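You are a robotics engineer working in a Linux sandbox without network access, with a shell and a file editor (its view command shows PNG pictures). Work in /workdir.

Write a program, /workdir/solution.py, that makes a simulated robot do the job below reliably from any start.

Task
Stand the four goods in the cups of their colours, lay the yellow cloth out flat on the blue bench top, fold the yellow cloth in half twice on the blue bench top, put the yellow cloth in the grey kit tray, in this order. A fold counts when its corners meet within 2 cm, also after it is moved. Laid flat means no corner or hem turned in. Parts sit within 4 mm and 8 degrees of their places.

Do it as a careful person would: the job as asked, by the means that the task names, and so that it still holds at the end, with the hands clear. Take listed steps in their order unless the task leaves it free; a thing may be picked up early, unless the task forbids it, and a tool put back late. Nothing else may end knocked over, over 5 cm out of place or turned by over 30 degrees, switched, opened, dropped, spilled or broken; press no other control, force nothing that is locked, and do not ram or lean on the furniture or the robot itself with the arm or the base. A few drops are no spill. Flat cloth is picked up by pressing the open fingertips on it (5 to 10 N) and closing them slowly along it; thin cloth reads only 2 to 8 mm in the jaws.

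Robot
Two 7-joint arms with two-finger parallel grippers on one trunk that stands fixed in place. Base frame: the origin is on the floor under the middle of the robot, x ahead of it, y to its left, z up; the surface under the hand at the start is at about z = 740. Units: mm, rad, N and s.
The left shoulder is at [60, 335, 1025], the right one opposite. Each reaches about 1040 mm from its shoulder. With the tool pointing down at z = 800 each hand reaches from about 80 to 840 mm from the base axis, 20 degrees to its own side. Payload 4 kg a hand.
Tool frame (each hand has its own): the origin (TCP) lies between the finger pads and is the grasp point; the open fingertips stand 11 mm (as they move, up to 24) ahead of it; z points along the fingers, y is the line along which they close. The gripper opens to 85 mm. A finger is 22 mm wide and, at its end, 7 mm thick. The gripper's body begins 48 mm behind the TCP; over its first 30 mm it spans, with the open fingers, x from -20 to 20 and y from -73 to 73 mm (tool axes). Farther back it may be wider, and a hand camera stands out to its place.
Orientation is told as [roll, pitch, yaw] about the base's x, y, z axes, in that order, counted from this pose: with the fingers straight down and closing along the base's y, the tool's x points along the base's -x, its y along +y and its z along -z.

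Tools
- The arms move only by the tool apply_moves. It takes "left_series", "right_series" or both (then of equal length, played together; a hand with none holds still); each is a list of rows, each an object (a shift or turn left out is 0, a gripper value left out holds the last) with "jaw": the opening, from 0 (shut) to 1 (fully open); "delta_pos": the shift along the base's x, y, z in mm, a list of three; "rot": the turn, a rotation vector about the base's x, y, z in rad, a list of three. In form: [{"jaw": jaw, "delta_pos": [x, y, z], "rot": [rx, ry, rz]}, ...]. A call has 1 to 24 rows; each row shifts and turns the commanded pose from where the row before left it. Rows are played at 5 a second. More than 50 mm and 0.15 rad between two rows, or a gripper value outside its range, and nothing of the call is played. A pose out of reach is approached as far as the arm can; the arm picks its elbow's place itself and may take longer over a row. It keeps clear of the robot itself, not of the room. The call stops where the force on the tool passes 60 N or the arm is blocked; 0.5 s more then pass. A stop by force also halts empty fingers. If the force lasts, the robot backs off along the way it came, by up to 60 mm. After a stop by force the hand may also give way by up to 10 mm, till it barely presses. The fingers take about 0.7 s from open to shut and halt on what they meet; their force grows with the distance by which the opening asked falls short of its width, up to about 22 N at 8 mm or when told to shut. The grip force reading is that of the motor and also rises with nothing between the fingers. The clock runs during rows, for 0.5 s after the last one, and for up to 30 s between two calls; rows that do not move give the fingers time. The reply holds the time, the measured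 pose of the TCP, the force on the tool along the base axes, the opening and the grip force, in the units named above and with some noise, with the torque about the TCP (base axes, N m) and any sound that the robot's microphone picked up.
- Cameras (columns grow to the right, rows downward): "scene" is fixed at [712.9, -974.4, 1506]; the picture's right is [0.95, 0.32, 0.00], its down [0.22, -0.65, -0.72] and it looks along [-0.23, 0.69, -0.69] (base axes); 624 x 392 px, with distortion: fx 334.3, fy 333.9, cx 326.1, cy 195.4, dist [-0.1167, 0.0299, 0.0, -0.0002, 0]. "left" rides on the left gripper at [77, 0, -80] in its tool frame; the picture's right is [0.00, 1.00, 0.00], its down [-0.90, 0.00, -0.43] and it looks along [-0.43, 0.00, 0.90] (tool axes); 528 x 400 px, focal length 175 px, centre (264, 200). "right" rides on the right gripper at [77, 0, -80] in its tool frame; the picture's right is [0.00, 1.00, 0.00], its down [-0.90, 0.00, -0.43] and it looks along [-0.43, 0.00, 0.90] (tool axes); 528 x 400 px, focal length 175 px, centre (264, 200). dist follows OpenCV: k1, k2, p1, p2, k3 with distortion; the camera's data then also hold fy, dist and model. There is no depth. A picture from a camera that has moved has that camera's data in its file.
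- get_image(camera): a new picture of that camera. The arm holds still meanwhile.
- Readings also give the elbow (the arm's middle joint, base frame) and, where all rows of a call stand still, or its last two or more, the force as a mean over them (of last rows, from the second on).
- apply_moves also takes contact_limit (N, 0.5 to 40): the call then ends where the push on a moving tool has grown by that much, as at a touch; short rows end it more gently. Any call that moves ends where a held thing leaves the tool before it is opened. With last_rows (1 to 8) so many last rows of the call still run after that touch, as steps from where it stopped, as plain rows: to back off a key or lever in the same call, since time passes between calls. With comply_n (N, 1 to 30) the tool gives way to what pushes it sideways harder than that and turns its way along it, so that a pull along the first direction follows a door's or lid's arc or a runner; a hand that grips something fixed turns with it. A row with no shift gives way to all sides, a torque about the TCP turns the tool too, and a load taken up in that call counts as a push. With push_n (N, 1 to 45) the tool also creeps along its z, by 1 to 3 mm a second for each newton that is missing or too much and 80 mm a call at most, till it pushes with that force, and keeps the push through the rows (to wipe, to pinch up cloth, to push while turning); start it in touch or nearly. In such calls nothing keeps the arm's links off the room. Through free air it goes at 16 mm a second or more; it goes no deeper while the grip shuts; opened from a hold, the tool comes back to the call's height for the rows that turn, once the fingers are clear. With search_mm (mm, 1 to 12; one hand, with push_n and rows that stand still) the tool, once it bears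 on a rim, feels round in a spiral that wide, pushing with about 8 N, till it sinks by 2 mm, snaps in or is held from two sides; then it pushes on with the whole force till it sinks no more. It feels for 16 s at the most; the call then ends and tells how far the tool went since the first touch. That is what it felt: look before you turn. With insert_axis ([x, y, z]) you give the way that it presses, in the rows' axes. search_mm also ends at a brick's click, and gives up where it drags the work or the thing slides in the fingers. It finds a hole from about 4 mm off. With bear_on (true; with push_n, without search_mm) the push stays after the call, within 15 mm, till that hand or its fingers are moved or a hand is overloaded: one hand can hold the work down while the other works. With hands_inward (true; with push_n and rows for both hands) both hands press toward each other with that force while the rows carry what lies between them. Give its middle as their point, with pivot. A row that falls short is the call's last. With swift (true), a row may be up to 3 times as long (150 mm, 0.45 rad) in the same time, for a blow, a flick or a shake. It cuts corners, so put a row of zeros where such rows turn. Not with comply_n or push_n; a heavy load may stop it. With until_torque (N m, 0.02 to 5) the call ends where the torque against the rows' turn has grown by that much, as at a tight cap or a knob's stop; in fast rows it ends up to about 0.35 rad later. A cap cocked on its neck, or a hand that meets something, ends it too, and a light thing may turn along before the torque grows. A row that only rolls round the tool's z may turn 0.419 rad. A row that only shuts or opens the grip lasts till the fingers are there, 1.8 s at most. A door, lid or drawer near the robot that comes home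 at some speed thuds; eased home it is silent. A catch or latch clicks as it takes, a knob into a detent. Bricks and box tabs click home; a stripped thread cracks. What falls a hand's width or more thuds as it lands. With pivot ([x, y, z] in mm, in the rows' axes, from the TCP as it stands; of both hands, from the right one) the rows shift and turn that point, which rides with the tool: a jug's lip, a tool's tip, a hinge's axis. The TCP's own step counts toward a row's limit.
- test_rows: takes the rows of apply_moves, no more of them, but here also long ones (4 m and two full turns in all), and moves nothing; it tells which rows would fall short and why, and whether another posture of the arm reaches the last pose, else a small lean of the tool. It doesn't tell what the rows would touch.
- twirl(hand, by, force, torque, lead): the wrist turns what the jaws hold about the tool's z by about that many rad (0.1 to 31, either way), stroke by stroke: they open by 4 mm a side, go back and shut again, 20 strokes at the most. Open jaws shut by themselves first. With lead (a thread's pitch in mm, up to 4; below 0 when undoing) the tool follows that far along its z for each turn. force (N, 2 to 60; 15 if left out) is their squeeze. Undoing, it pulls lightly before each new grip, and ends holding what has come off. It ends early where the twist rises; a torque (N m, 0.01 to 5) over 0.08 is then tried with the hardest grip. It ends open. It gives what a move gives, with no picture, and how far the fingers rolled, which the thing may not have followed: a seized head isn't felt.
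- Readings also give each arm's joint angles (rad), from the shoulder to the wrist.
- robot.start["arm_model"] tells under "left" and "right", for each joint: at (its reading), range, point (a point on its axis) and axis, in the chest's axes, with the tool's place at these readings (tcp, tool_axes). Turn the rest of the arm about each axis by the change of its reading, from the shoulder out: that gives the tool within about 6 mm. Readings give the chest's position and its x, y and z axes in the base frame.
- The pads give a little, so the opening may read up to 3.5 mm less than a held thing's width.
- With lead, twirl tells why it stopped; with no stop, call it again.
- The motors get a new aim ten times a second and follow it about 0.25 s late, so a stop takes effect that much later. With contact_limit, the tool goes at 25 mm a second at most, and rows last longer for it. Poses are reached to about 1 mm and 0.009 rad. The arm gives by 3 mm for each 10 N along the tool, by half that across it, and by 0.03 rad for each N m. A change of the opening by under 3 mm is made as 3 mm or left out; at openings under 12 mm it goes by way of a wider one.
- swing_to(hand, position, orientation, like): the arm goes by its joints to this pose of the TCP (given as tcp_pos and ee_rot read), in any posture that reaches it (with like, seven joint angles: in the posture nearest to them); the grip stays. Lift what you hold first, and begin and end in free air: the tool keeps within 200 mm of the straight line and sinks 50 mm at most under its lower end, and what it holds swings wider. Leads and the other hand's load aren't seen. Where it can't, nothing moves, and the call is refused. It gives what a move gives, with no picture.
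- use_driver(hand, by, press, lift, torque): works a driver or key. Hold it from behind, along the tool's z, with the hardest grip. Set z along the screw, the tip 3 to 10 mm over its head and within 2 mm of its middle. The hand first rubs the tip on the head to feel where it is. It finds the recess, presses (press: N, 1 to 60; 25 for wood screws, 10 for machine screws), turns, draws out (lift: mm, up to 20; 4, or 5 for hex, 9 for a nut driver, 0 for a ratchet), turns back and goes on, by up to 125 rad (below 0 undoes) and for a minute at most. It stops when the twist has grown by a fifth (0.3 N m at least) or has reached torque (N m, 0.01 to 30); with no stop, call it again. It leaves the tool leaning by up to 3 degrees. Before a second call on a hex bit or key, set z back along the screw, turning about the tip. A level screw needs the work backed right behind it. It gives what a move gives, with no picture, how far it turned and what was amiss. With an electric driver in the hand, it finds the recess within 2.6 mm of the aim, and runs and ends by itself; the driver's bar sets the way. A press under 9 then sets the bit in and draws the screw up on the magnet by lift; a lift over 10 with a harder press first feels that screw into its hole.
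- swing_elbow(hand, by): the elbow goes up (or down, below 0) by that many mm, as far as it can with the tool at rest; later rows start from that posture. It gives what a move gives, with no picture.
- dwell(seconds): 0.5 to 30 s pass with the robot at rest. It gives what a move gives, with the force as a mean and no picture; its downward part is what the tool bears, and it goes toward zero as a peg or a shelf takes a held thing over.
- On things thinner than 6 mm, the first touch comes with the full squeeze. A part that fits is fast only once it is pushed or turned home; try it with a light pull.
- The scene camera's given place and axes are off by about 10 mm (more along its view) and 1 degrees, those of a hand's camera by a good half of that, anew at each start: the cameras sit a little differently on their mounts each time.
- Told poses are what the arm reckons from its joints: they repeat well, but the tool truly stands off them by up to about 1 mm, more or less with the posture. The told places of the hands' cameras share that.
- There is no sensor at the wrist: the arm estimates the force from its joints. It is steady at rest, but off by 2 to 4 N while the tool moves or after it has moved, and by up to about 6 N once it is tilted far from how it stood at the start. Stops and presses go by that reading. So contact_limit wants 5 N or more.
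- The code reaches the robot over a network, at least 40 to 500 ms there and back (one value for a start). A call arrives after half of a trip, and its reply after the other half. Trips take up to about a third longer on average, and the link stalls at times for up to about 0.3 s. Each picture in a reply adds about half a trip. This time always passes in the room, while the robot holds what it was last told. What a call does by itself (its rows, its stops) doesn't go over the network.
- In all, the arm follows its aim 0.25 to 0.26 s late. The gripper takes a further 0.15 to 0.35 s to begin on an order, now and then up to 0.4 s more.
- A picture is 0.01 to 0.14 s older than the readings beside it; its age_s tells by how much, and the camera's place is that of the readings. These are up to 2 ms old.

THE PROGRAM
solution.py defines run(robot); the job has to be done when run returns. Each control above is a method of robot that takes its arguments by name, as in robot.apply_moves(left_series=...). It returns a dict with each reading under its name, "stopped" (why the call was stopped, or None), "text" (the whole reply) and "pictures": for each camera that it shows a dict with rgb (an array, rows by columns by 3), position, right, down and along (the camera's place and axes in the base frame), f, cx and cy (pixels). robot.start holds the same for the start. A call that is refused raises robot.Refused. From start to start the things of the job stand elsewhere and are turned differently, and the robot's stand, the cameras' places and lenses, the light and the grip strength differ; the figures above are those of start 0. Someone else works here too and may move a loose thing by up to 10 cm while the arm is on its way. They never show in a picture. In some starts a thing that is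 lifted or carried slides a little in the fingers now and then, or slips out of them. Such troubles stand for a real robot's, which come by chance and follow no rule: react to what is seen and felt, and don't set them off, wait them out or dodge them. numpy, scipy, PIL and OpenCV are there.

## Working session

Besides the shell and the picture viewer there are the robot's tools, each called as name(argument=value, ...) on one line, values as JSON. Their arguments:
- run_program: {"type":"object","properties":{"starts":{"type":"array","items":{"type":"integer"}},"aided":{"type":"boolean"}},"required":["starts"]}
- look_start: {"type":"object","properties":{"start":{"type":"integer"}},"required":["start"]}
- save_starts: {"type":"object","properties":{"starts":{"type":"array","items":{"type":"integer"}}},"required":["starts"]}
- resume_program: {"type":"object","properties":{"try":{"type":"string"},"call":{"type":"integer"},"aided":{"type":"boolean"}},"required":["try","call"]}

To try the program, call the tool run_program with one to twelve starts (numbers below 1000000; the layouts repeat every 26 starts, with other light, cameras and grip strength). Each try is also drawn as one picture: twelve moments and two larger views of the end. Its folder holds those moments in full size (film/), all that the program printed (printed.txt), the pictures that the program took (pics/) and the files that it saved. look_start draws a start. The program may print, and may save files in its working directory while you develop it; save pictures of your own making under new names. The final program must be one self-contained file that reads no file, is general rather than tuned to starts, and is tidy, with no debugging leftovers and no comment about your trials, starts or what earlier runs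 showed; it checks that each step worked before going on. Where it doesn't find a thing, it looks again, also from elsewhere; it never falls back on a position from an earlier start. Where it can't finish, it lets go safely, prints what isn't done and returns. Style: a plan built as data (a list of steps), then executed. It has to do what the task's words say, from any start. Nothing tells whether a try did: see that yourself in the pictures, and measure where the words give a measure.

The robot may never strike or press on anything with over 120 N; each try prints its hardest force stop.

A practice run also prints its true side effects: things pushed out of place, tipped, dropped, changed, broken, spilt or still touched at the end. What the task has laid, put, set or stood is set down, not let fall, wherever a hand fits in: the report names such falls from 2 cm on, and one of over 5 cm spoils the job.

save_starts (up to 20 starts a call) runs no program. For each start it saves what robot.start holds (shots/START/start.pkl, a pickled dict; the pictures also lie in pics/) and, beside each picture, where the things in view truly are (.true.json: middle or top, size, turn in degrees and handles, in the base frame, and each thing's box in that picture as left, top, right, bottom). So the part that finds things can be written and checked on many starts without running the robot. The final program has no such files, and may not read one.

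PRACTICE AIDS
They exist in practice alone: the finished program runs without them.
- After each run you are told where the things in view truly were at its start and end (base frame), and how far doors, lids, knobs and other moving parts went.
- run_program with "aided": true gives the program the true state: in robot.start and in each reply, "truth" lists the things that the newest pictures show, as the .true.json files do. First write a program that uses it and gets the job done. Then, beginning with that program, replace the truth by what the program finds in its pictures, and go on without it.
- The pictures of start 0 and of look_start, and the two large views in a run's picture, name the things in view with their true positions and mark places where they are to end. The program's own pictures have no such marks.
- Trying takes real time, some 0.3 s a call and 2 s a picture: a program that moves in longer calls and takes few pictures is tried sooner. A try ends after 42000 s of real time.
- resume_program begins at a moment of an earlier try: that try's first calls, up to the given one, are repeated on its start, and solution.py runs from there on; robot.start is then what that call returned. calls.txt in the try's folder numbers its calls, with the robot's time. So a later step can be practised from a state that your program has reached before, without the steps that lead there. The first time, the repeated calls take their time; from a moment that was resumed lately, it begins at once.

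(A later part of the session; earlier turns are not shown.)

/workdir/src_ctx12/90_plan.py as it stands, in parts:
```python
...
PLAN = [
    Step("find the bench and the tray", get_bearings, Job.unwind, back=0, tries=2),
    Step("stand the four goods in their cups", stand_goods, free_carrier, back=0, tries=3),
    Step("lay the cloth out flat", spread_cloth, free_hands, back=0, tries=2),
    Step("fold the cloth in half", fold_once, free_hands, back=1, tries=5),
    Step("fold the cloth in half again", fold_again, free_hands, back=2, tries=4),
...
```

```bash
cd /workdir; cat src/76_fold.py; cat src/90_plan.py
```

```text
# ---------------------------------------------------------------- folding the cloth and stowing it

def plan_fold(job, grips, width, swing, allowance):
    """The lift by grips at both ends of the new crease, or None if the arms cannot make it. The half that comes
    to lie below has the longer way round the bend at the fingers, and gets the allowance for it."""
    length = (CLOTH - grips[0].opening) / 2 + 15
    hold, lay, comfort = best_hold(job, grips, lambda hold: plan_drags(job, hold.span, width, length, (15,), (swing,)))
    debug("comfort", comfort)
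    shift = allowance / 2 * across(along(hold.heading))
    hold = Hold({hand: grip._replace(xy=grip.xy + shift) for hand, grip in hold.grips.items()})
    return Lift("fold", hold, lay) if comfort >= 0 else None


def plan_first_fold(job):
    """Swung round at the end, the cloth lies right for both hands at the next fold."""
    sides = np.roll(job.cloth.frame, -1, 0) - job.cloth.frame
    grips = side_grips(job.cloth, int(abs(sides[0, 1]) > abs(sides[1, 1])), 0.5, 12.0, min(VAR["w1"] + 20 * job.missed_folds, 78.0))
    return next(filter(None, (plan_fold(job, grips, CLOTH, swing, VAR["allow1"]) for swing in (VAR["swing"], 0.0))), None)


def plan_second_fold(job):
    """At the open side the fingertips stand level and well inside the edges, so that they hold both layers;
    the hand at the first crease leans out of the way."""
    grips = []
    for way, inset, splay, delay in ((-job.crease, 25.0, 0.0, VAR["lead"]), (job.crease, 17.0, 0.33, 0)):
        point, inward = job.cloth.side_point(job.cloth.side_toward(way))
        grips.append(Grip(point + inset * inward, heading(inward), VAR["w2"], splay=splay, delay=delay))
    return plan_fold(job, grips, CLOTH / 2, 0.0, VAR["allow2"])


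def has_size(outline, length, width):
    sides = np.sort(outline.sides)
    debug("size?", outline.spread, outline.sides, outline.corner_gaps, outline.raggedness)
    return np.abs(sides - [width, width, length, length]).max() < 25


def fold(job, lift, push, flop, length, width):
    """Lift the cloth so that it hangs in two equal halves, lay it down like that, and check its new size.
    The fingers leave a ridge along the crease, unless they flop it over as they open."""
    if not lift:
        raise Trouble("the cloth lies out of reach")
    _, hold, lay = lift
    debug_hold(hold, lay)
    if not pinch(job, hold, push):
        job.missed_folds += 1
        raise Trouble("the fingers missed the cloth")
    # The fingertips slide a little as they press; any pull between them would draw the inner layer out.
    hold = Hold({hand: grip._replace(xy=job.arms.tip(hand)[:2]) for hand, grip in hold.grips.items()})
    hold.slack = VAR["slack"] * (push > LIGHT_PUSH)
    hang_and_lay(job, hold, lay)
    open_hands(job, {hand: 28 * flop * lay.direction for hand in HANDS}, 50.0 if flop else 30.0)
    job.go({hand: Pose(job.arms.pos(hand) + at(SIDE[hand] * 50 * along(lay.heading), 50.0)) for hand in HANDS})
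    job.cloth_place, job.crease = lay.end - 55 * lay.direction, lay.direction
    look_at_cloth(job, "folded")
    if not has_size(job.cloth, length, width):
        raise Trouble("the fold is uneven")


def fold_once(job):
    fold(job, plan_first_fold(job), LIGHT_PUSH, True, CLOTH, CLOTH / 2)


def fold_again(job):
    lift = plan_second_fold(job)
    if not lift:
        place = np.array([min(job.bench.near + 240, 600), job.cloth.middle[1]])
        slide_cloth(job, place, np.array([0.0, np.copysign(1.0, job.crease[1])]))
        lift = plan_second_fold(job)
    fold(job, lift, VAR["push2"], False, CLOTH / 2, CLOTH / 2 - 12)


def slide_cloth(job, goal, facing_way):
    """Press the open fingertips on the folded cloth, in a line with its crease, and slide it, as it is,
    until its middle is at the goal and its crease faces this way."""
    outline = job.cloth
    angle = wrap(heading(facing_way) - heading(job.crease))
    options = [[reaching(hand, at(xy, BENCH_Z + 7), heading(job.crease) + flip + by, JAW_MAX, level=True)
                for xy, by in ((outline.middle, 0), (goal, angle))] + [hand] for hand in HANDS for flip in (0, np.pi)]
    first, last, hand = max(options, key=lambda option: min(
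        roll_room(option[2], option[:2]), 3 * clearance(job, option[:2]), 60 + 10 * SIDE[option[2]]) - 400 * sum(map(slant, option[:2])))
    approach(job, {hand: first})
    job.go({hand: Pose(), "rows": 3}, push_n=5.0)
    job.go({hand: Pose(last.pos + job.arms.pos(hand) - first.pos, last.rot), "step": 15}, push_n=5.0)
    job.go({hand: Pose(job.arms.pos(hand) + 60 * UP)})
    job.cloth_place = goal
    look_at_cloth(job, "turned")
    job.crease = job.cloth.side_point(job.cloth.side_toward(-along(heading(job.crease) + 0.8 * angle)))[1]


def stow_cloth(job):
    """Slide the folded cloth beside the tray, take it by the ridge along its crease and draw it over the wall into the bay."""
    job.go({"left": PARKED["left"]})
    find_tray(job)
    bay, entry = job.tray.point(CLOTH_BAY, 0), along(job.tray.yaw - np.pi / 2)
    ahead, left = job.tray.local(job.cloth.middle)
    if left < 200 and ahead < -TRAY_HALF[0]:
        slide_cloth(job, job.tray.point(min(ahead, -260.0), 250), job.crease)
    for _ in range(3):
        if job.crease @ entry < 0.99 or norm(job.cloth.middle - bay + 250 * entry) > 25:
            slide_cloth(job, bay - 250 * entry, entry)
    stow_moves(job, bay, entry)


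def stow_moves(job, bay, entry):
    tail, ahead = job.cloth.side_point(job.cloth.side_toward(-entry))
    flat, opening = VAR["flat"], VAR["open"]
    hold = Hold({CARRIER: Grip(tail + (flat + opening / 2) * ahead, heading(ahead) + np.pi / 2, opening, -opening / 2 * ahead)})
    debug_hold(hold, Lay([Stop(bay, 0, 0)], entry, False), "stow")
    if not pinch(job, hold, VAR["stow"]):
        raise Trouble("the fingers missed the cloth")
    debug_look(job, hold, "pinched")
    end, high = flat - CLOTH / 4 + 6, VAR["high"]
    way = [(hold.middle + 12 * entry, 18, 15)]
    way += [(bay + ahead * entry, height, step) for ahead, height, step in ((-135, high, 20), (-75, high, 20), (end - 15, 24, 20), (end, 15, 10))]
    job.go(*({CARRIER: reaching(CARRIER, at(xy, BENCH_Z + height), job.tray.yaw), "step": step} for xy, height, step in way), {})
    debug_look(job, hold, "towed")
    open_hands(job, {CARRIER: 17 * entry}, 30.0)
    job.cloth, whole = trace_cloth(job.look_from(CARRIER, viewpoint(CARRIER, bay, 930.0, facing(CARRIER, bay, 0.5))), TRAY_FLOOR_Z + 5)
    debug_tell(job, "stowed", job.cloth)
    if not job.cloth or job.tray.distance(job.cloth.points).max() > 0:
        raise Trouble("the cloth is not all in the tray")
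    job.cloth_place = job.cloth.middle
    if not has_size(job.cloth, CLOTH / 2, CLOTH / 2):
        raise Trouble("the folds have shifted")
# ---------------------------------------------------------------- the plan

def stand_clear(job):
    """Check that the goods still stand in their cups, and take the hands away."""
    check_cups(job)
    if len(job.seated) < len(GOODS):
        stand_goods(job)
    job.shift(PARKED)


# After trouble in a step, the hands let go by its release, and the plan goes on so many steps back.
Step = namedtuple("Step", "title action release back tries")

PLAN = [
    Step("find the bench and the tray", get_bearings, Job.unwind, back=0, tries=2),
    Step("stand the four goods in their cups", stand_goods, free_carrier, back=0, tries=3),
    Step("lay the cloth out flat", spread_cloth, free_hands, back=0, tries=2),
    Step("fold the cloth in half", fold_once, free_hands, back=1, tries=5),
    Step("fold the cloth in half again", fold_again, free_hands, back=2, tries=4),
    Step("put the cloth in the tray", stow_cloth, free_hands, back=3, tries=3),
    Step("check the tray and stand clear", stand_clear, free_carrier, back=0, tries=2),
]


def run(robot):
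    job, index, failures = Job(robot), 0, [0] * len(PLAN)
    while index < len(PLAN):
        step = PLAN[index]
        try:
            step.action(job)
            note(f"Done: {step.title}.")
            index += 1
        except Trouble as trouble:
            note(f"Could not {step.title}: {trouble}.")
            with contextlib.suppress(Trouble):
                step.release(job)
            failures[index] += 1
            if failures[index] == step.tries:
                with contextlib.suppress(Trouble):
                    job.shift(PARKED)
                note("Not done: " + "; ".join(step.title for step in PLAN[index:]) + ".")
                return
            index -= step.back
```

```bash
cd /workdir; cat src/72_cloth_hands.py
```

```text
# ---------------------------------------------------------------- handling the cloth

# The fingers close across the yaw, from the opening, while the hand shifts by the level vector draw.
# The hand leans away from the other one by the splay, and begins to close after so many rows of delay.
Grip = namedtuple("Grip", "xy yaw opening draw splay delay", defaults=(np.zeros(2), 0.0, 0))
# A place on the hands' way: the middle between them, their height, the heading from the right hand to the left one,
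# and how many mm a row they go there.
Stop = namedtuple("Stop", "middle height heading step", defaults=(25,))


class Lay(namedtuple("Lay", "stops direction over_edge")):
    """The way on which hanging cloth is laid down, the direction in which it is pulled at the end,
    and whether it is drawn over the bench's edge."""

    @property
    def end(self):
        return self.stops[-1].middle

    @property
    def heading(self):
        return self.stops[-1].heading


STAND_FRONT = 160.0                  # the robot's own stand reaches this far ahead
LIGHT_PUSH, FIRM_PUSH = 7.0, 20.0    # newtons: the first takes the top layer alone, the second those below it too

PARKED = {"left": Pose(np.array([470.0, 360.0, 950.0]), tool(np.pi), JAW_MAX),
          "right": Pose(np.array([460.0, -450.0, 950.0]), tool(-2.6), JAW_MAX)}
RETREAT = {"left": np.array([-170.0, 10.0, 50.0]), "right": np.array([-100.0, -260.0, 30.0])}


def reaching(hand, tip, yaw, jaw=0.0, splay=np.zeros(2), level=False):
    """The pose with the fingertips at tip, leant from or toward the shoulder as far as the arm requires;
    if level, only in the way that keeps both fingertips at one height."""
    outward = unit((tip - SHOULDER[hand])[:2]) if posture(hand, tip, FINGERS_DOWN).span > 450 else along(np.pi)
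    if level:
        outward = along(yaw) * np.copysign(1.0, along(yaw) @ outward)
    poses = []
    for lean in np.arange(0.0, 0.6 if level else 1.2, 0.04):
        rot = tool(yaw, 0.0, splay + lean * outward)
        pose = Pose(tip - rot[:, 2] * fingertip(jaw), rot, jaw)
        arm = posture(hand, pose.pos, rot)
        slack = min(714 - arm.span, arm.span - 290, 200 * (1.88 - arm.bend), 200 * (arm.bend - 0.33))
        if slack > 0:
            return pose
        poses.append((slack - 20 * lean, pose))
    return max(poses, key=lambda option: option[0])[1]


def slant(pose):
    return float(np.arccos(np.clip(-pose.rot[2, 2], -1, 1)))


def overhead(xy, distance):
    """A pose from which the left hand's camera sees what lies round xy, clear of its own fingers."""
    outward = xy - SHOULDER["left"][:2]
    xy = xy + max(380 - norm(outward), 0) * unit(outward)
    for lean in np.arange(0.0, 0.7, 0.05):
        rot = tool(np.pi, 0.0, lean * unit(outward))
        pose = Pose(at(xy, BENCH_Z) - rot @ np.array([77 - 0.1 * distance, 0, distance - 80]), rot, JAW_MAX)
        if ease("left", pose.pos, rot) > 0:
            break
    return pose


def look_at_cloth(job, label="seen"):
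    """Find the whole outline of the cloth, first where it is expected and then along the bench."""
    job.unwind()
    bench, xy, outline = job.bench, job.cloth_place, None
    places = [np.array([(bench.near + bench.far) / 2 - 60, bench.left - y]) for y in (300, 550, 750)]
    for distance in (420, 460, 500, 500, 500, 500):
        xy = np.clip(xy, [300, -200], [720, bench.left - 200])
        job.shift(with_parked({"left": overhead(xy, distance)}))
        outline, whole = trace_cloth(job.look("left"))
        if whole or not outline and not places:
            break
        xy = outline.middle if outline else places.pop(0)
    if not outline:
        raise Trouble("the cloth was not found")
    job.cloth, job.cloth_place = outline, outline.middle
    debug_tell(job, label, job.cloth)


def cloth_room(job, points):
    """How far points lie inside the part of the bench where the hands can work on the cloth."""
    cups = np.array([job.tray.cup(colour) for colour in CUPS])
    to_cups = np.linalg.norm(points[..., None, :] - cups, axis=-1).min(-1)
    return np.min([(job.bench.margins(points) - [20, 60, 12, 130]).min(-1), job.tray.distance(points) - 40, to_cups - 95], 0)


def clearance(job, poses):
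    """How far the hands in these poses stay from the tray, the goods and the walls, less a margin."""
    points = job.obstacles()
    return min(min(hand_gap(pose, points[np.linalg.norm(points - pose.pos, axis=1) < 220]), job.wall_gap(pose) - 10) - 8
               for pose in poses)


def plan_landings(job, angles, span, width, length, travels, signs=(1, -1), wish=None):
    """Lays with these headings that have room on the bench, those that are easiest to reach first. They pull the
    cloth along while lowering it, at first so gently that the bench draws its lower edge back. The function wish
    adds costs for the places where they might end."""
    bench = job.bench
    ends = np.stack(np.meshgrid(np.arange(max(bench.near, 255), bench.far, 10.0), np.arange(-200, 420, 10.0)), -1).reshape(-1, 2)
    border = np.array([(a, b) for a in np.linspace(0, 1, 6) for b in np.linspace(-0.5, 0.5, 5) if a in (0, 1) or abs(b) == 0.5])
    options = []
    for angle, sign, travel in itertools.product(angles, signs, travels):
        line, direction = along(angle), sign * across(along(angle))
        # The cloth's lower edge first touches the bench some way after the start.
        swept = ends[:, None] + (15 - border[:, :1] * (0.9 * travel + 15)) * direction + border[:, 1:] * width * line
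        cost = 4 * np.maximum(-cloth_room(job, swept).min(1), 0) + 0.6 * (max(travels) - travel) + 100 * abs(angle - angles[0])
        for hand, (back, most) in itertools.product(HANDS, ((0, 690), (0.8 * travel, 760), (travel, 820))):
            tips = ends - back * direction + SIDE[hand] * span / 2 * line
            distance = np.linalg.norm(tips - SHOULDER[hand][:2], axis=1)
            cost += (0.5 * np.maximum(distance - most, 0) + 0.03 * distance) * (1 if span else 0.3)
            cost += 0.5 * np.maximum(400 - distance, 0) + 2 * np.maximum(260 - tips[:, 0], 0)
            cost += 4 * np.maximum(138 - bench.margins(tips)[:, 1], 0)
        if wish:
            cost += wish(ends, direction)
        knee = 0.7 * length
        bend = min(1.15 * knee, 0.62 * travel)
        way = [(travel, length + 15, 40), (bend, knee, 25), ((bend + 25) / 2, knee / 2 + 14, 25), (25, 25, 25), (0, 11, 15)]
        stops = [Stop(ends[cost.argmin()] - back * direction, height, angle, step) for back, height, step in way]
        options.append((cost.min(), Lay(stops, direction, False)))
    return [lay for _, lay in sorted(options, key=lambda option: option[0])]


def plan_drags(job, span, width, length, margins, swings=(0.0,)):
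    """Lays that lower the cloth in front of the bench and draw it up over the edge, which keeps it taut all the way,
    until it lies a margin inside. Then the left hand swings on round the right one."""
    near, lays = job.bench.near, []
    drop = near - min(50.0, (near - STAND_FRONT) / 2)
    swept = np.array([(x, y) for x in np.linspace(near + 20, near + length + 30, 10) for y in (-width / 2, width / 2)])
    lanes = [y for y in np.arange(0.0, 400, 10) if cloth_room(job, swept + [0, y]).min() > -10]
    for y, margin, swing in itertools.product(lanes[:7:6], margins, swings):
        way = [(drop, length + 15, 40), (drop, length - 50, 25), (near - 5, 30, 30), (near + length + margin - 15, 16, 20)]
        stops = [Stop(np.array([x, y]), height, np.pi / 2, step) for x, height, step in way]
        pivot = stops[-1].middle + [15, -span / 2]
        stops += [Stop(pivot + span / 2 * along(angle), 11, angle, 20) for angle in np.pi / 2 - np.arange(0, swing + 0.01, 0.2)]
        lays.append(Lay(stops, -across(along(stops[-1].heading)), True))
    return lays


class Hold:
    """Grips for one hand or both, and the poses in which the hands carry the cloth by them."""

    def __init__(self, grips):
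        self.grips, self.slack = grips, 0.0
        tips = {hand: grip.xy + grip.draw for hand, grip in grips.items()}
        line = tips["left"] - tips["right"] if len(grips) == 2 else np.zeros(2)
        self.middle, self.span = np.mean(list(tips.values()), 0), norm(line)
        self.heading = np.pi / 2 + wrap(heading(line) - np.pi / 2)

    def poses(self, stop, wider=0.0):
        reach = (self.span + self.slack + wider) / 2 * along(stop.heading)
        return {hand: reaching(hand, at(stop.middle + SIDE[hand] * reach, BENCH_Z + stop.height),
                               grip.yaw + stop.heading - self.heading, 0.0,
                               -SIDE[hand] * grip.splay * along(stop.heading), level=stop.height < 28)
                for hand, grip in self.grips.items()}

    def leg(self, stop, wider=0.0):
        return {**self.poses(stop, wider), "step": stop.step}

    def open_poses(self, height):
        return {hand: reaching(hand, at(grip.xy, BENCH_Z + height), grip.yaw, grip.opening,
                               -SIDE[hand] * grip.splay * along(self.heading), level=True)
                for hand, grip in self.grips.items()}

    def comfort(self, job, lay):
        """How well the arms can take these grips and make the lay with them; below 0 they cannot."""
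        first, taken = lay.stops[0], self.open_poses(5)
        aloft = [self.poses(Stop((self.middle + first.middle) / 2, 150, (self.heading + first.heading) / 2)),
                 self.poses(first._replace(height=200))]
        low = [self.poses(stop) for stop in lay.stops if stop.height <= 30]
        comforts = [ease(hand, pose.pos, pose.rot) for poses in [taken] + low for hand, pose in poses.items()]
        comforts += [3 * clearance(job, poses.values()) for poses in (taken, aloft[1], low[0], low[-1])]
        comforts += [roll_room(hand, [poses[hand] for poses in [taken] + aloft + low]) for hand in self.grips]
        if len(self.grips) == 2:
            others = [hovering(taken), self.poses(Stop(self.middle, 60, self.heading))]
            comforts += [2 * arm_gap(poses) for poses in [taken, low[0], low[-1]] + aloft + others]
        return min(comforts) + 0.02 * np.minimum(comforts, 150).mean()


def best_hold(job, grips, lays_for):
    """Share two grips out to the hands, or give one to the left, and turn each hand the way that suits it best.
    Returns the hold, the first of its lays that the arms can make, and their comfort."""
    options = []
    for order in itertools.permutations(grips):
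        hold = Hold(dict(zip(HANDS, order)))
        if abs(hold.heading - np.pi / 2) > 1.9:
            continue
        turned = [Hold({hand: grip._replace(yaw=grip.yaw + flip) for hand, grip, flip in zip(HANDS, order, flips)})
                  for flips in itertools.product((0, np.pi), repeat=len(grips))]
        for lay in lays_for(hold)[:8]:
            options.append(max(((each, lay, each.comfort(job, lay)) for each in turned), key=lambda option: option[2]))
            if options[-1][2] > 0:
                break
    return max(options, key=lambda option: (option[2] > 0 and option[1].over_edge, option[2]))


def holding(job):
    return [hand for hand in HANDS if 0.7 < job.arms.opening(hand) < 18]


def hovering(poses):
    """The poses raised over the goods, with the hands a little farther apart."""
    return {hand: pose._replace(pos=pose.pos + [0, 30 * SIDE[hand] * (len(poses) - 1), 145]) for hand, pose in poses.items()}


def with_parked(poses):
    """These poses, and for a hand that has none a place out of the other's way."""
    if arm_gap({**PARKED, **poses}) > 70:
        return {**PARKED, **poses}
    return {**{hand: pose._replace(pos=pose.pos + RETREAT[hand]) for hand, pose in PARKED.items()}, **poses}


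def approach(job, poses):
    """Bring the hands from above to just over these poses, and park a hand that has none."""
    job.shift({**with_parked(poses), **hovering(poses)})
    job.go({hand: pose._replace(pos=pose.pos + 40 * UP) for hand, pose in poses.items()},
           {**{hand: pose._replace(pos=pose.pos + 11 * np.sin(slant(pose)) * UP) for hand, pose in poses.items()}, "step": 15})


def pinch(job, hold, push=LIGHT_PUSH):
    """Press the open fingertips on the cloth and close them along it. Returns whether all grips took;
    if not, the hands let go."""
    arms, grips = job.arms, hold.grips
    approach(job, hold.open_poses(5 + (TRAY_FLOOR_Z - BENCH_Z) * (job.tray.distance(hold.middle) < 0)))
    rows = int(np.ceil(max(grip.opening for grip in grips.values()) / 13))
    shares = [{hand: np.clip((row - grip.delay) / rows, 0, 1) for hand, grip in grips.items()}
              for row in range(rows + 3 + max(grip.delay for grip in grips.values()))]
    if push > LIGHT_PUSH:
        job.go({**{hand: Pose() for hand in grips}, "rows": 2}, push_n=push)
    if arms.move(*({hand: Pose(arms.pos(hand) + share[hand] * at(grip.draw, 0.0), None, (1 - share[hand]) * grip.opening)
                    for hand, grip in grips.items()} for share in shares), push_n=push):
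        arms.move({**{hand: Pose(jaw=0.0) for hand in grips}, "rows": 4}, push_n=push)
    debug("pinched", [arms.opening(hand) for hand in grips], [round(arms.tip(hand)[2]) for hand in grips])
    if set(holding(job)) == set(grips):
        return True
    open_hands(job, {hand: -at(grip.draw, 0.0)[:2] for hand, grip in grips.items()}, 50.0)
    return False


def hang_and_lay(job, hold, lay):
    """Lift the cloth until it hangs free, and lay it down."""
    first = lay.stops[0]
    legs = [hold.leg(Stop(hold.middle, 27, hold.heading), -hold.slack)]
    for share in np.linspace(0, 1, 5)[1:]:
        stop = Stop(hold.middle + share ** 2 * (first.middle - hold.middle), 50 + (first.height - 50) * min(1.5 * share, 1),
                    hold.heading + share * (first.heading - hold.heading), first.step)
        legs.append(hold.leg(stop, (share - 1) * hold.slack))
    job.overhang = lay.over_edge
    for part in (legs + [{"rows": 4}], map(hold.leg, lay.stops[1:])):
        job.go(*part)
        debug_look(job, hold, "hanging")
        if set(holding(job)) != set(hold.grips):
            raise Trouble("the cloth slipped out of the fingers")
    job.overhang = False


def open_hands(job, shifts, opening):
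    """Open the fingers while the hands shift by their level vectors, and lift them off."""
    here = {hand: job.arms.pos(hand) for hand in shifts}
    legs = [{hand: Pose(here[hand] + share * at(shift, 0.0), None, share * opening) for hand, shift in shifts.items()}
            for share in (1 / 3, 2 / 3, 1, 1)]
    job.go(*legs, {**{hand: Pose(here[hand] + at(1.3 * shift, 70.0)) for hand, shift in shifts.items()}, "step": 24})


def free_hands(job):
    """Set down whatever cloth the hands still hold, where the bench is clear, and open them."""
    hands = holding(job)
    empty = [hand for hand in HANDS if hand not in hands]
    if empty:
        job.arms.move({hand: Pose(jaw=45.0) for hand in empty}, {}, {hand: job.rise(hand)[hand] for hand in empty})
    if hands:
        job.arms.move({"left": Pose(), **{hand: PARKED[hand] for hand in empty}})
        hold = Hold({hand: Grip(job.arms.tip(hand)[:2], yaw_of(job.arms.rot(hand)), 0.0, splay=0.15) for hand in hands})
        height = max(job.arms.tip(hands[0])[2] - BENCH_Z, 250.0 * job.overhang)
        if height > 70:
            lay = plan_landings(job, [np.pi / 2], 200, 300, height, [300], [1])[0]
            job.arms.move(*(hold.leg(stop._replace(heading=hold.heading)) for stop in [Stop(hold.middle, height, 0.0)] + lay.stops))
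        open_hands(job, {hand: np.zeros(2) for hand in hands}, 45.0)
    job.overhang = False
    job.unwind()
```

```bash
cd /workdir
cat src/10_head.py src/20_arms.py
```

```text
"""Stand four goods in their cups, spread a cloth, fold it twice and lay it in the tray.

Lengths are in mm and angles in rad, in the robot's base frame unless said otherwise.
The job is the list PLAN at the end of this file; run() works through it.
"""
import contextlib
import itertools
from collections import namedtuple
from functools import cached_property

import cv2
import numpy as np
from scipy.ndimage import gaussian_filter1d, map_coordinates, minimum_filter1d
from scipy.optimize import least_squares
from scipy.spatial.transform import Rotation

HANDS = ("left", "right")
SIDE = {"left": 1.0, "right": -1.0}
UP = np.array([0.0, 0.0, 1.0])
BENCH_Z = 740.0


class Trouble(Exception):
    """A step cannot go on as planned."""


def note(*words):
    """Tell how the job is going."""
    print(*words)


def norm(v):
    return float(np.linalg.norm(v))


def unit(v):
    v = np.asarray(v, float)
    return v / max(norm(v), 1e-9)


def wrap(angle):
    return (angle + np.pi) % (2 * np.pi) - np.pi


def heading(v):
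    return float(np.arctan2(v[1], v[0]))


def along(angle):
    return np.array([np.cos(angle), np.sin(angle)])


def across(v):
    """A level vector turned a quarter turn to the left."""
    return np.array([-v[1], v[0]])


def at(xy, z):
    """Level coordinates (one point or many) raised to a height."""
    xy = np.asarray(xy, float)[..., :2]
    return np.concatenate([xy, np.broadcast_to(np.asarray(z, float)[..., None], xy.shape[:-1] + (1,))], -1)


def turn(rotvec):
    return Rotation.from_rotvec(rotvec).as_matrix()
# ---------------------------------------------------------------- arms

FINGERS_DOWN = np.diag([-1.0, 1.0, -1.0])
JAW_MAX = 85.0
UPPER_ARM, FOREARM, WRIST_TO_TCP = 421.0, 314.0, 309.5
SHOULDER = {hand: np.array([60.0, 335.0 * SIDE[hand], 1025.0]) for hand in HANDS}

Pose = namedtuple("Pose", "pos rot jaw", defaults=(None, None, None))
Posture = namedtuple("Posture", "elbow wrist span bend roll")


def fingertip(opening):
    """How far the fingertips stand ahead of the TCP; they swing forward as they shut."""
    return np.sqrt(57.5 ** 2 - (opening / 2 - 5.5) ** 2) - 33.0


def tool(yaw, pitch=0.0, lean=(0.0, 0.0)):
    """Tool axes: pitched about the closing line, turned by yaw, then leant so that the fingers
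    point toward the level vector lean, by its length."""
    return turn([lean[1], -lean[0], 0.0]) @ turn(UP * yaw) @ turn([0.0, pitch, 0.0]) @ FINGERS_DOWN


def yaw_of(rot):
    return heading(rot[:, 1]) - np.pi / 2


def posture(hand, pos, rot):
    """Roughly how the arm stands at a pose, with the elbow up."""
    wrist = pos - WRIST_TO_TCP * rot[:, 2] - SHOULDER[hand]
    span = min(norm(wrist), UPPER_ARM + FOREARM - 1.0)
    out = unit(wrist)
    ahead = (span ** 2 + UPPER_ARM ** 2 - FOREARM ** 2) / (2 * span)
    elbow = ahead * out + np.sqrt(max(UPPER_ARM ** 2 - ahead ** 2, 0.0)) * unit(UP - out * out[2])
    forearm = unit(span * out - elbow)
    hinge = unit(np.cross(forearm, rot[:, 2]))
    roll = np.arctan2(-SIDE[hand] * hinge @ rot[:, 0], -hinge @ rot[:, 1])
    bend = np.arccos(np.clip(forearm @ rot[:, 2], -1, 1))
    return Posture(SHOULDER[hand] + elbow, SHOULDER[hand] + wrist, norm(wrist), float(bend), float(roll))


def ease(hand, pos, rot):
    """How far a pose lies inside the arm's comfortable range, in mm (below 0: outside it)."""
    _, _, span, bend, roll = posture(hand, pos, rot)
    return min(722.0 - span, span - 275.0, 200 * (1.92 - bend), 200 * (bend - 0.3), 200 * (2.95 - abs(roll)))


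def roll_room(hand, poses):
    """Like ease, for the wrist's roll on the way through several poses."""
    return 200 * (2.95 - np.abs(np.unwrap([posture(hand, pose.pos, pose.rot).roll for pose in poses])).max())


def arm_gap(poses):
    """Roughly the least distance between the two arms."""
    balls = []
    for hand, pose in poses.items():
        elbow, wrist = posture(hand, pose.pos, pose.rot)[:2]
        middles = np.r_[np.linspace(pose.pos - 60 * pose.rot[:, 2], wrist, 7), np.linspace(wrist, elbow, 8),
                        pose.pos + np.array([[75.0, 0, -87], [62, 0, -150]]) @ pose.rot.T]
        balls.append((middles, np.r_[60, 60, 60, 62, 66, 70, 70, [60] * 8, 36, 45]))
    (a, radii_a), (b, radii_b) = balls
    return float((np.linalg.norm(a[:, None] - b, axis=2) - radii_a[:, None] - radii_b).min())


def drawn_in(hand, pose):
    """The pose moved level toward the shoulder as far as the arm's length requires."""
    wrist = pose.pos - WRIST_TO_TCP * pose.rot[:, 2] - SHOULDER[hand]
    excess = norm(wrist[:2]) - np.sqrt(max(728.0 ** 2 - wrist[2] ** 2, 0.0))
    return pose._replace(pos=pose.pos - max(excess, 0.0) * unit(at(wrist, 0.0)))


class Chain:
    """One arm's joints. It follows a path with the least joint motion, so its elbow wanders."""

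    def __init__(self, model, chest):
        self.at, self.ranges, self.points, self.axes, self.tcp = (np.array(model[key], float)
                                                                  for key in ("at", "range", "point", "axis", "tcp"))
        self.chest = np.array(chest, float)

    def frames(self, joints):
        """A point on each joint's axis, these axes, and the TCP."""
        rot, shift, points, axes = np.eye(3), self.chest, [], []
        for point, axis, own in zip(self.points, self.axes, turn(self.axes * (joints - self.at)[:, None])):
            points.append(rot @ point + shift)
            axes.append(rot @ axis)
            rot = rot @ own
            shift = points[-1] - rot @ point
        return np.array(points), np.array(axes), rot @ self.tcp + shift

    def after(self, joints, row):
        """The joints after a row."""
        for _ in range(3):
            points, axes, tcp = self.frames(joints)
            jacobian = np.c_[np.cross(axes, tcp - points) / 1000, axes]
            twist = np.r_[np.divide(row["delta_pos"], 1000), row["rot"]] / 3
            joints = joints + jacobian @ np.linalg.solve(jacobian.T @ jacobian + 1e-5 * np.eye(6), twist)
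        return joints

    def strays(self, joints, wall):
        """Whether the elbow should be brought back to its highest place: near the side wall or a joint's end,
        or when it has swung far, the hand is in free air and the upper arm would not then stand upright."""
        points, _, tcp = self.frames(joints)
        elbow, out = points[3] - points[1], unit(points[5] - points[1])
        aside = elbow - (elbow @ out) * out
        top = unit(UP - out * out[2])
        highest, swivel = elbow - aside + norm(aside) * top, np.arccos(np.clip(unit(aside) @ top, -1, 1))
        if points[3][1] > wall - 85 and elbow[1] > highest[1] + 20:
            return True
        if np.abs(self.ranges - joints[:, None]).min() < 0.1 and swivel > 0.15:
            return True
        return swivel > 0.35 and norm(aside) > 90 and tcp[2] > BENCH_Z + 85 and highest[:2] @ unit(out[:2]) > 110


class Arms:
    """Moves the hands along straight legs between absolute poses and keeps the latest readings."""

    def __init__(self, robot):
        self.robot = robot
        self.state = robot.start
        self.chains = {hand: Chain(self.state["arm_model"][hand], self.state["chest position"]) for hand in HANDS}
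        self.side_wall, self.cramped = np.inf, set()

    def pos(self, hand):
        return np.array(self.state[hand + "_tcp_pos"], float)

    def rot(self, hand):
        return Rotation.from_euler("xyz", self.state[hand + "_ee_rot"]).as_matrix() @ FINGERS_DOWN

    def opening(self, hand):
        return float(self.state[hand + "_gripper_width"])

    def tip(self, hand):
        return self.pos(hand) + self.rot(hand)[:, 2] * fingertip(self.opening(hand))

    def force(self, hand):
        return np.array(self.state.get(hand + "_mean force", self.state[hand + "_contact_force"]), float)

    def call(self, control, **arguments):
        try:
            self.state = getattr(self.robot, control)(**arguments)
        except self.robot.Refused as refusal:
            raise Trouble(f"{control} was refused: {refusal}") from refusal
        return self.state

    @staticmethod
    def _turns(hand, start, goal, joint):
        """Split a change of orientation into a roll about the tool's axis, taken the way round that
        the last joint allows from its present angle, and a tilt."""
        tilt = np.cross(start.rot[:, 2], goal.rot[:, 2])
        tilt = unit(tilt) * np.arctan2(norm(tilt), start.rot[:, 2] @ goal.rot[:, 2])
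        rest = start.rot.T @ turn(-tilt) @ goal.rot
        roll = np.arctan2(rest[1, 0], rest[0, 0])
        if abs(roll) > 0.7:
            change = posture(hand, goal.pos, goal.rot).roll - joint
            roll += 2 * np.pi * np.round((SIDE[hand] * change - roll) / (2 * np.pi))
        return roll, tilt

    def trace(self, legs):
        """The poses, row by row, of legs given as dicts: hand -> Pose, 'step' (mm a row), 'rows' (at least)."""
        hands = [hand for hand in HANDS if any(hand in leg for leg in legs)]
        path = {hand: [Pose(self.pos(hand), self.rot(hand))] for hand in hands}
        joints = {hand: self.state[hand + "_joint angles"][6] for hand in hands}
        for leg in legs:
            count, changes = leg.get("rows", 1), {}
            for hand in hands:
                start, goal = path[hand][-1], leg.get(hand, Pose())
                goal = Pose(start.pos if goal.pos is None else np.asarray(goal.pos, float),
                            start.rot if goal.rot is None else goal.rot, goal.jaw)
                roll, tilt = self._turns(hand, start, goal, joints[hand])
                joints[hand] += SIDE[hand] * roll
                changes[hand] = start, goal, roll, tilt
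                count = max(count, int(np.ceil(norm(goal.pos - start.pos) / leg.get("step", 48.0))),
                            int(np.ceil(np.hypot(roll, norm(tilt)) / 0.145)))
            for count in itertools.count(count):
                rows = {hand: [drawn_in(hand, Pose(start.pos + share * (goal.pos - start.pos),
                                                   turn(share * tilt) @ start.rot @ turn(UP * share * roll), goal.jaw))
                               for share in np.arange(1, count + 1) / count]
                        for hand, (start, goal, roll, tilt) in changes.items()}
                if all(norm(a.pos - b.pos) < 49.5 for h in hands for a, b in zip(path[h][-1:] + rows[h], rows[h])):
                    break
            for hand in hands:
                path[hand] += rows[hand]
        return path

    def _steady_rows(self, hand, rows, least):
        """How many of the rows, and at least so many, can be played before the elbow strays."""
        joints = np.array(self.state[hand + "_joint angles"], float)
        for count, row in enumerate(rows):
            if count >= least and self.chains[hand].strays(joints, self.side_wall):
                return count
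            joints = self.chains[hand].after(joints, row)
        return len(rows)

    def move(self, *legs, **options):
        """Play the legs, and raise the elbows on the way where they stray. Returns why the robot stopped
        or fell short, or None."""
        series = {}
        for hand, poses in self.trace(legs).items():
            rows = series[hand] = []
            for before, after in zip(poses, poses[1:]):
                rows.append({"delta_pos": (after.pos - before.pos).tolist(),
                             "rot": Rotation.from_matrix(after.rot @ before.rot.T).as_rotvec().tolist()})
                if after.jaw is not None:
                    rows[-1]["jaw"] = float(np.clip(after.jaw / JAW_MAX, 0.0, 1.0))
        least = dict.fromkeys(series, 24 if options else 1)
        while total := len(next(iter(series.values()))):
            size = int(np.ceil(total / np.ceil(total / 24)))
            steady = {hand: self._steady_rows(hand, rows[:size], least[hand]) for hand, rows in series.items()}
            count = min(steady.values())
            reply = self.call("apply_moves", **{hand + "_series": rows[:count] for hand, rows in series.items()}, **options)
            short = [key for key in reply if "out of reach" in key]
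            self.cramped |= {hand for hand in series if any(hand in key for key in short) or reply[hand + "_joint angles"][5] < 0
                             or "blocked" in (reply["stopped"] or "")}
            if reply["stopped"] or short:
                return reply["stopped"] or short[0]
            for hand in series:
                if steady[hand] < min(size, count + 3):
                    if self.call("swing_elbow", hand=hand, by=200.0)["stopped"]:
                        return self.state["stopped"]
                    least[hand] = 2 if norm(np.subtract(self.state[hand + "_elbow"], reply[hand + "_elbow"])) > 10 else 8
                series[hand] = series[hand][count:]
        return None
```

```bash
cd /workdir; cat src/50_job.py src/70_cloth_seen.py
```

```text
# ---------------------------------------------------------------- what the robot knows, and looking around

def hand_boxes(opening):
    """The hand as boxes in tool axes: their middles and half sizes."""
    tip, half = fingertip(opening), opening / 2
    spans = [((-20, 20), (-max(half + 31, 58), max(half + 31, 58)), (-78, -48)),    # body
             ((-42, 42), (-62, 62), (-105, -78)),
             ((-62, 46), (-46, 46), (-330, -105)),                                # wrist
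             ((35, 108), (-16, 16), (-112, -62)),                                 # camera
             ((35, 95), (-48, 48), (-180, -120))]
    for s in (-1, 1):
        spans += [((-11, 11), sorted((s * half, s * (half + 9))), (tip - 22, tip)),
                  ((-13, 13), sorted((s * half, s * (half + 17))), (tip - 42, tip - 22)),
                  ((-20, 20), sorted((s * half, s * (half + 31))), (-48, tip - 42))]
    spans = np.array(spans, float)
    return spans.mean(2), (spans[..., 1] - spans[..., 0]) / 2


def hand_corners(pose):
    middles, halves = hand_boxes(pose.jaw)
    signs = np.array(list(itertools.product((-1, 1), repeat=3)))
    return pose.pos + (middles[:, None] + halves[:, None] * signs).reshape(-1, 3) @ pose.rot.T


def hand_gap(pose, points, boxes=slice(None)):
    """The least distance from the hand to any of the points."""
    if not len(points):
        return 99.0
    middles, halves = hand_boxes(pose.jaw)
    over = np.abs(((points - pose.pos) @ pose.rot)[:, None] - middles[boxes]) - halves[boxes]
    return float((np.linalg.norm(np.maximum(over, 0), axis=2) + np.minimum(over.max(2), 0)).min())


TRAVEL_Z = BENCH_Z + 135  # fingertips at this height pass over every good


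def above(pose, z=TRAVEL_Z):
    """The pose raised until the lowest part of the hand is at z."""
    return pose._replace(pos=pose.pos + UP * (z - hand_corners(pose)[:, 2].min()))


class Job:
    """The robot together with all that it has found out."""

    def __init__(self, robot):
        self.robot, self.arms = robot, Arms(robot)
        self.cameras, self.views = {}, []
        for hand in HANDS:
            picture = robot.start["pictures"][hand]
            self.cameras[hand] = Camera(picture, self.arms.pos(hand))
            self.cameras[hand].balance(picture)
            self.views.append(View(hand, self.cameras[hand], picture, self.arms.pos(hand)))
        self.bench = self.tray = None
        self.goods, self.load = {}, None
        self.seated, self.lost, self.upset = set(), set(), set()    # colours of goods
        self.heap = np.zeros((0, 3))
        self.cloth = self.crease = None      # the cloth's outline, and the side of it that is its last fold
        self.cloth_place = np.array([500.0, 200.0])
        self.overhang = False                # whether held cloth may hang beyond the bench's edge
        self.missed_folds = 0

    def look(self, hand):
        picture = self.robot.get_image(camera=hand)["pictures"][hand]
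        self.views = self.views[-15:] + [View(hand, self.cameras[hand], picture, self.arms.pos(hand))]
        return self.views[-1]

    def pose(self, hand):
        return Pose(self.arms.pos(hand), self.arms.rot(hand), self.arms.opening(hand))

    def go(self, *legs, **options):
        """Move, and treat any stop as trouble."""
        stopped = self.arms.move(*legs, **options)
        if stopped:
            raise Trouble(stopped)

    def rise(self, hand):
        """A leg straight up to where the hand passes over all goods, if it is not there yet."""
        here = self.pose(hand)
        return {hand: Pose(at(here.pos, max(here.pos[2], above(here).pos[2])))}

    def travel(self, hand, goal):
        """Legs that take the empty hand over everything to a pose above the goods."""
        start = self.rise(hand)[hand].pos
        path = self.arms.trace([{hand: Pose(start)}, {hand: goal}])[hand]
        lowest = min(hand_corners(pose._replace(jaw=goal.jaw))[:, 2].min() for pose in path if pose.pos[2] > start[2] - 1 or pose.jaw is not None)
        extra = UP * max(0.0, TRAVEL_Z - 5 - lowest)
        return [{hand: Pose(start + extra)}, {hand: goal._replace(pos=goal.pos + extra)}, {hand: goal}]

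    def shift(self, goals):
        """Take both hands over the goods to their goals: together, or one after the other if that keeps the arms apart."""
        def gap(legs):
            path = self.arms.trace(legs)
            return min(15.0, *(arm_gap(dict(zip(HANDS, poses))) for poses in zip(path["left"][1:], path["right"][1:])))

        rise = {**self.rise("left"), **self.rise("right")}
        orders = [[goals]] + [[{hand: goals[hand]} for hand in order] for order in itertools.permutations(HANDS)]
        self.go(*max(([rise] + legs for legs in orders), key=gap), {})

    def unwind(self):
        """Lift each empty hand whose arm has fallen short of a pose, been blocked or bent its wrist the wrong way,
        and swing that arm back to how it stood at first."""
        start = self.robot.start
        for hand in sorted(self.arms.cramped):
            self.arms.move({hand: Pose(at(self.arms.pos(hand), max(self.arms.pos(hand)[2], TRAVEL_Z + 80)))})
            if self.arms.pos(hand)[2] > TRAVEL_Z + 60:
                with contextlib.suppress(Trouble):
                    self.arms.call("swing_to", hand=hand, position=list(start[hand + "_tcp_pos"]),
                                   orientation=list(start[hand + "_ee_rot"]), like=list(start[hand + "_joint angles"]))
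        self.arms.cramped.clear()

    def look_from(self, hand, pose):
        self.go(*self.travel(hand, pose), {})
        return self.look(hand)

    def wall_gap(self, pose):
        """The least distance from the hand to the walls behind and left of the bench."""
        return float(self.bench.margins(hand_corners(pose))[:, [1, 3]].min())

    def obstacles(self, without=None):
        """Points on the tray and on the goods."""
        ahead, left = (np.linspace(-half, half, int(half / 4)) for half in TRAY_HALF)
        rim = [self.tray.point(u, v) for u in ahead for v in left[[0, -1]]]
        rim += [self.tray.point(u, v) for u in (ahead[0], CUP_ROW - 35, ahead[-1]) for v in left]
        cups = [self.tray.cup(colour) + (radius + 2) * circle(16) for colour, (_, radius) in CUPS.items()]
        goods = [placing.cloud() for colour, placing in self.goods.items() if colour != without]
        return np.concatenate([at(rim, TRAY_RIM_Z), at(np.concatenate(cups), CUP_RIM_Z)] + goods)

    def resting(self, hand):
        """A pose high up at the hand's own side, out of the other hand's way."""
        y = min(self.bench.left - 190, 340.0) if hand == "left" else -400.0
        return Pose(np.array([400.0, y, 1080.0]), tool(SIDE[hand] * 1.2), JAW_MAX)


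def viewpoint(hand, xy, z, yaw, pitch=0.0):
    """A pose from which the hand's camera has xy well in view, drawn in until the arm reaches it."""
    rot = tool(yaw, pitch)
    pos = at(xy, z) + at(along(yaw), 0.0) * (77 - (z + 80 - BENCH_Z) * np.tan(0.36 - pitch))
    for _ in range(60):
        if ease(hand, pos, rot) > 0:
            break
        outward = unit(at(pos - SHOULDER[hand], 0.0))
        pos = pos + 10 * outward * (1 if norm((pos - SHOULDER[hand])[:2]) < 450 else -1)
    return Pose(pos, rot, JAW_MAX)


def facing(hand, xy, twist):
    """The yaw that points away from the hand's shoulder toward xy, twisted the way that its wrist turns."""
    return heading(xy - SHOULDER[hand][:2]) + SIDE[hand] * twist


def bench_tour(job, height=1020.0):
    """Pictures from above that together cover the bench."""
    bench = job.bench
    for hand, y in (("right", bench.right + 250), ("right", bench.right + 500), ("left", bench.left - 280)):
        for x in (bench.near + 180, bench.far - 150):
            xy = np.array([x, y])
            other = HANDS[hand == "left"]
            job.go({hand: Pose(at(job.arms.pos(hand), max(job.arms.pos(hand)[2], TRAVEL_Z + 40)))},
                   {hand: viewpoint(hand, xy, height, facing(hand, xy, 0.5)), other: job.resting(other)}, {})
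            yield job.look(hand)


def trace_heap(views, bench):
    """Points that are yellow in every picture that shows them."""
    grid = np.stack(np.meshgrid(np.arange(bench.near, bench.far, 12.0), np.arange(bench.right, bench.left, 12.0),
                                BENCH_Z + np.array([8.0, 30, 50, 70])), -1).reshape(-1, 3)
    yellow, bare = np.zeros(len(grid)), np.zeros(len(grid))
    for view in views:
        pixels = view.project(grid)
        yellow += view.inside(pixels) * sample(view.mask("yellow"), pixels)
        bare += view.inside(pixels) * sample(view.mask("blue"), pixels)
    return grid[(yellow > 1.5) & (bare < 0.5)]


def get_bearings(job):
    """Look at the cups and the bench's edges from several poses, and calibrate both cameras on them."""
    job.bench = rough_bench(job.views)
    job.arms.side_wall = job.bench.left
    found = next(filter(None, map(spot_cups, itertools.chain(job.views[-1:], bench_tour(job)))), None)
    if not found:
        raise Trouble("the tray's cups were not found")
    job.tray = found[0]
    for _ in range(3):
        cups = job.tray.point(CUP_ROW, 0)
        end = np.array([(job.bench.near + job.bench.far) / 2 - 60, job.bench.left - 230])
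        views = []
        for z, twist, pitch in ((1000, 0.25, 0.0), (880, 0.25, 0.25), (880, 1.6, 0.1), (880, 3.1, 0.1)):
            left = Pose(at([np.clip(end[0], 420, 600), min(end[1], 330)], z + 15), tool(twist + 0.4 * (twist < 3), 0.0), JAW_MAX)
            job.go({"right": viewpoint("right", cups, z, facing("right", cups, twist), pitch), "left": left}, {})
            views += [job.look(hand) for hand in HANDS]
        job.bench, job.tray, agreement = calibrate(views, job.cameras)
        if agreement > 0.85:
            job.arms.side_wall = job.bench.left
            job.heap = trace_heap(views, job.bench)
            if len(job.heap):
                job.cloth_place = job.heap[:, :2].mean(0)
            return
    raise Trouble("the cameras could not be calibrated")
# ---------------------------------------------------------------- the cloth's outline

CLOTH = 315.0    # side of the square cloth
SPACING = 2.0    # between the points of an outline


def cross(a, b):
    return a[..., 0] * b[..., 1] - a[..., 1] * b[..., 0]


class Outline:
    """The cloth's silhouette on a level surface, as evenly spaced points that run anticlockwise."""

    def __init__(self, points):
        points = gaussian_filter1d(points, 0.8, axis=0, mode="wrap")
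        area = cross(points, np.roll(points, -1, 0)).sum() / 2
        loop = np.r_[points, points[:1]][::int(np.sign(area))]
        run = np.r_[0, np.cumsum(np.linalg.norm(np.diff(loop, axis=0), axis=1))]
        self.points = np.stack([np.interp(np.arange(0, run[-1], SPACING), run, loop[:, k]) for k in (0, 1)], 1)
        self.area = abs(float(area))
        moments = cv2.moments(self.points.astype(np.float32))
        self.middle = np.array([moments["m10"], moments["m01"]]) / moments["m00"]

    @property
    def spread(self):
        """The share of the cloth's full area that it covers."""
        return self.area / CLOTH ** 2

    def angles(self, arm):
        """The inner angle at every point, between the points that far before and after it."""
        steps = int(arm / SPACING)
        before, after = (np.roll(self.points, shift, 0) - self.points for shift in (steps, -steps))
        return np.arctan2(cross(after, before), (after * before).sum(1)) % (2 * np.pi)

    @cached_property
    def corners(self):
        """Indices of the points where the outline bends sharply outward."""
        angles = (self.angles(10.0) + self.angles(24.0) + self.angles(44.0)) / 3
        return np.flatnonzero((angles == minimum_filter1d(angles, 17, mode="wrap")) & (angles < 2.5))

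    def between(self, first, last):
        """The points from one index on to another."""
        return self.points[(first + np.arange((last - first) % len(self.points) + 1)) % len(self.points)]

    def depth(self, xy):
        """How far a point lies inside the outline."""
        return cv2.pointPolygonTest(self.points.astype(np.float32), tuple(map(float, xy)), True)

    @cached_property
    def frame(self):
        """The four corners, anticlockwise, of the quadrilateral whose sides fit the outline best."""
        corners = cv2.boxPoints(cv2.minAreaRect(self.points.astype(np.float32))).astype(float)
        corners = corners[::int(np.sign(cross(corners[1] - corners[0], corners[2] - corners[1])))]
        for _ in range(3):
            sides = np.roll(corners, -1, 0) - corners
            offsets = self.points[:, None] - corners
            nearest = np.abs(cross(sides, offsets) / np.linalg.norm(sides, axis=1)).argmin(1)
            shares = (offsets * sides).sum(2) / (sides ** 2).sum(1)
            lines = []
            for k in range(4):
                points = self.points[(nearest == k) & (np.abs(shares[:, k] - 0.5) < 0.42)]
                points = points if len(points) > 5 else corners[[k, (k + 1) % 4]]
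                lines.append(cv2.fitLine(points.astype(np.float32), cv2.DIST_L1, 0, 0.01, 0.01).reshape(2, 2))
            if any(abs(cross(lines[k - 1][0], lines[k][0])) < 0.5 for k in range(4)):
                break
            corners = np.array([p + u * cross(q - p, v) / cross(u, v)
                                for (u, p), (v, q) in zip(lines[-1:] + lines, lines)], float)
        return corners

    @property
    def sides(self):
        return np.linalg.norm(np.roll(self.frame, -1, 0) - self.frame, axis=1)

    @property
    def corner_gaps(self):
        """How far the outline stays from each corner of its frame."""
        return np.linalg.norm(self.points[:, None] - self.frame, axis=2).min(0)

    def corner_toward(self, way):
        """The index of the frame's corner that lies farthest in a direction."""
        return int(np.argmax(self.frame @ way))

    def side_toward(self, way):
        """The index of the frame's side, and of its first corner, that faces a direction."""
        return int(np.argmax(cross(way, np.roll(self.frame, -1, 0) - self.frame)))

    def side_point(self, k, share=0.5):
        """The place on the outline at a share of the way along the frame's side k, and the inward direction there."""
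        a, b, c, d = np.roll(self.frame, -k, 0)
        point = a + share * (b - a)
        inward = unit(d + share * (c - d) - point)
        offsets = self.points - point
        close = (np.abs(cross(offsets, inward)) < 30) & (offsets @ inward < 60)
        return point + inward * (np.median(offsets[close] @ inward) if close.any() else 0.0), inward

    @property
    def raggedness(self):
        """The greatest distance from the outline to its frame."""
        frame = self.frame.astype(np.float32)
        return max(abs(cv2.pointPolygonTest(frame, tuple(point), True)) for point in self.points)


def trace_cloth(view, level=BENCH_Z + 2):
    """The outline of the largest yellow patch in a picture (or None), and whether all of it shows."""
    count, labels, stats, _ = cv2.connectedComponentsWithStats(cv2.morphologyEx(view.mask("yellow"), cv2.MORPH_CLOSE, disc(1)))
    if count < 2 or stats[1:, cv2.CC_STAT_AREA].max() < 300:
        return None, False
    patch = (labels == 1 + stats[1:, cv2.CC_STAT_AREA].argmax()).astype(np.uint8)
    pixels, normals = view.outline(patch)
    if len(pixels) < 30:
        return None, False
    beyond = pixels + 4 * normals
    fingers = (sample(view.hsv[..., 1], beyond) < 0.2) & (beyond[:, 1] > 0.55 * view.size[1])
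    whole = view.inside(cv2.findNonZero(patch)[:, 0], 5).all() and fingers.sum() < 4
    return Outline(view.on_level(pixels, level)), bool(whole)


def bluntness(view, outline, k):
    """How far the cloth's border in a close picture stays from where the edges at the outline's corner k would meet."""
    corner = outline.frame[k]
    points = view.on_level(view.outline(view.mask("yellow"))[0], BENCH_Z + 2)
    points = points[np.linalg.norm(points - corner, axis=1) < 90]
    lines = []
    for j in (1, -1):
        edge = unit(outline.frame[(k + j) % 4] - corner)
        near = points[(np.abs((points - corner) @ edge - 36) < 20) & (np.abs(cross(edge, points - corner)) < 14)]
        if len(near) < 10:
            return max(outline.corner_gaps[k], 12.0)
        lines.append((np.median(cross(edge, near - corner)), edge))
    offsets, edges = zip(*lines)
    meeting = corner + np.linalg.solve([across(edge) for edge in edges], offsets)
    outward = -unit(edges[0] + edges[1])
    return float(((meeting - points) @ outward).min())
```

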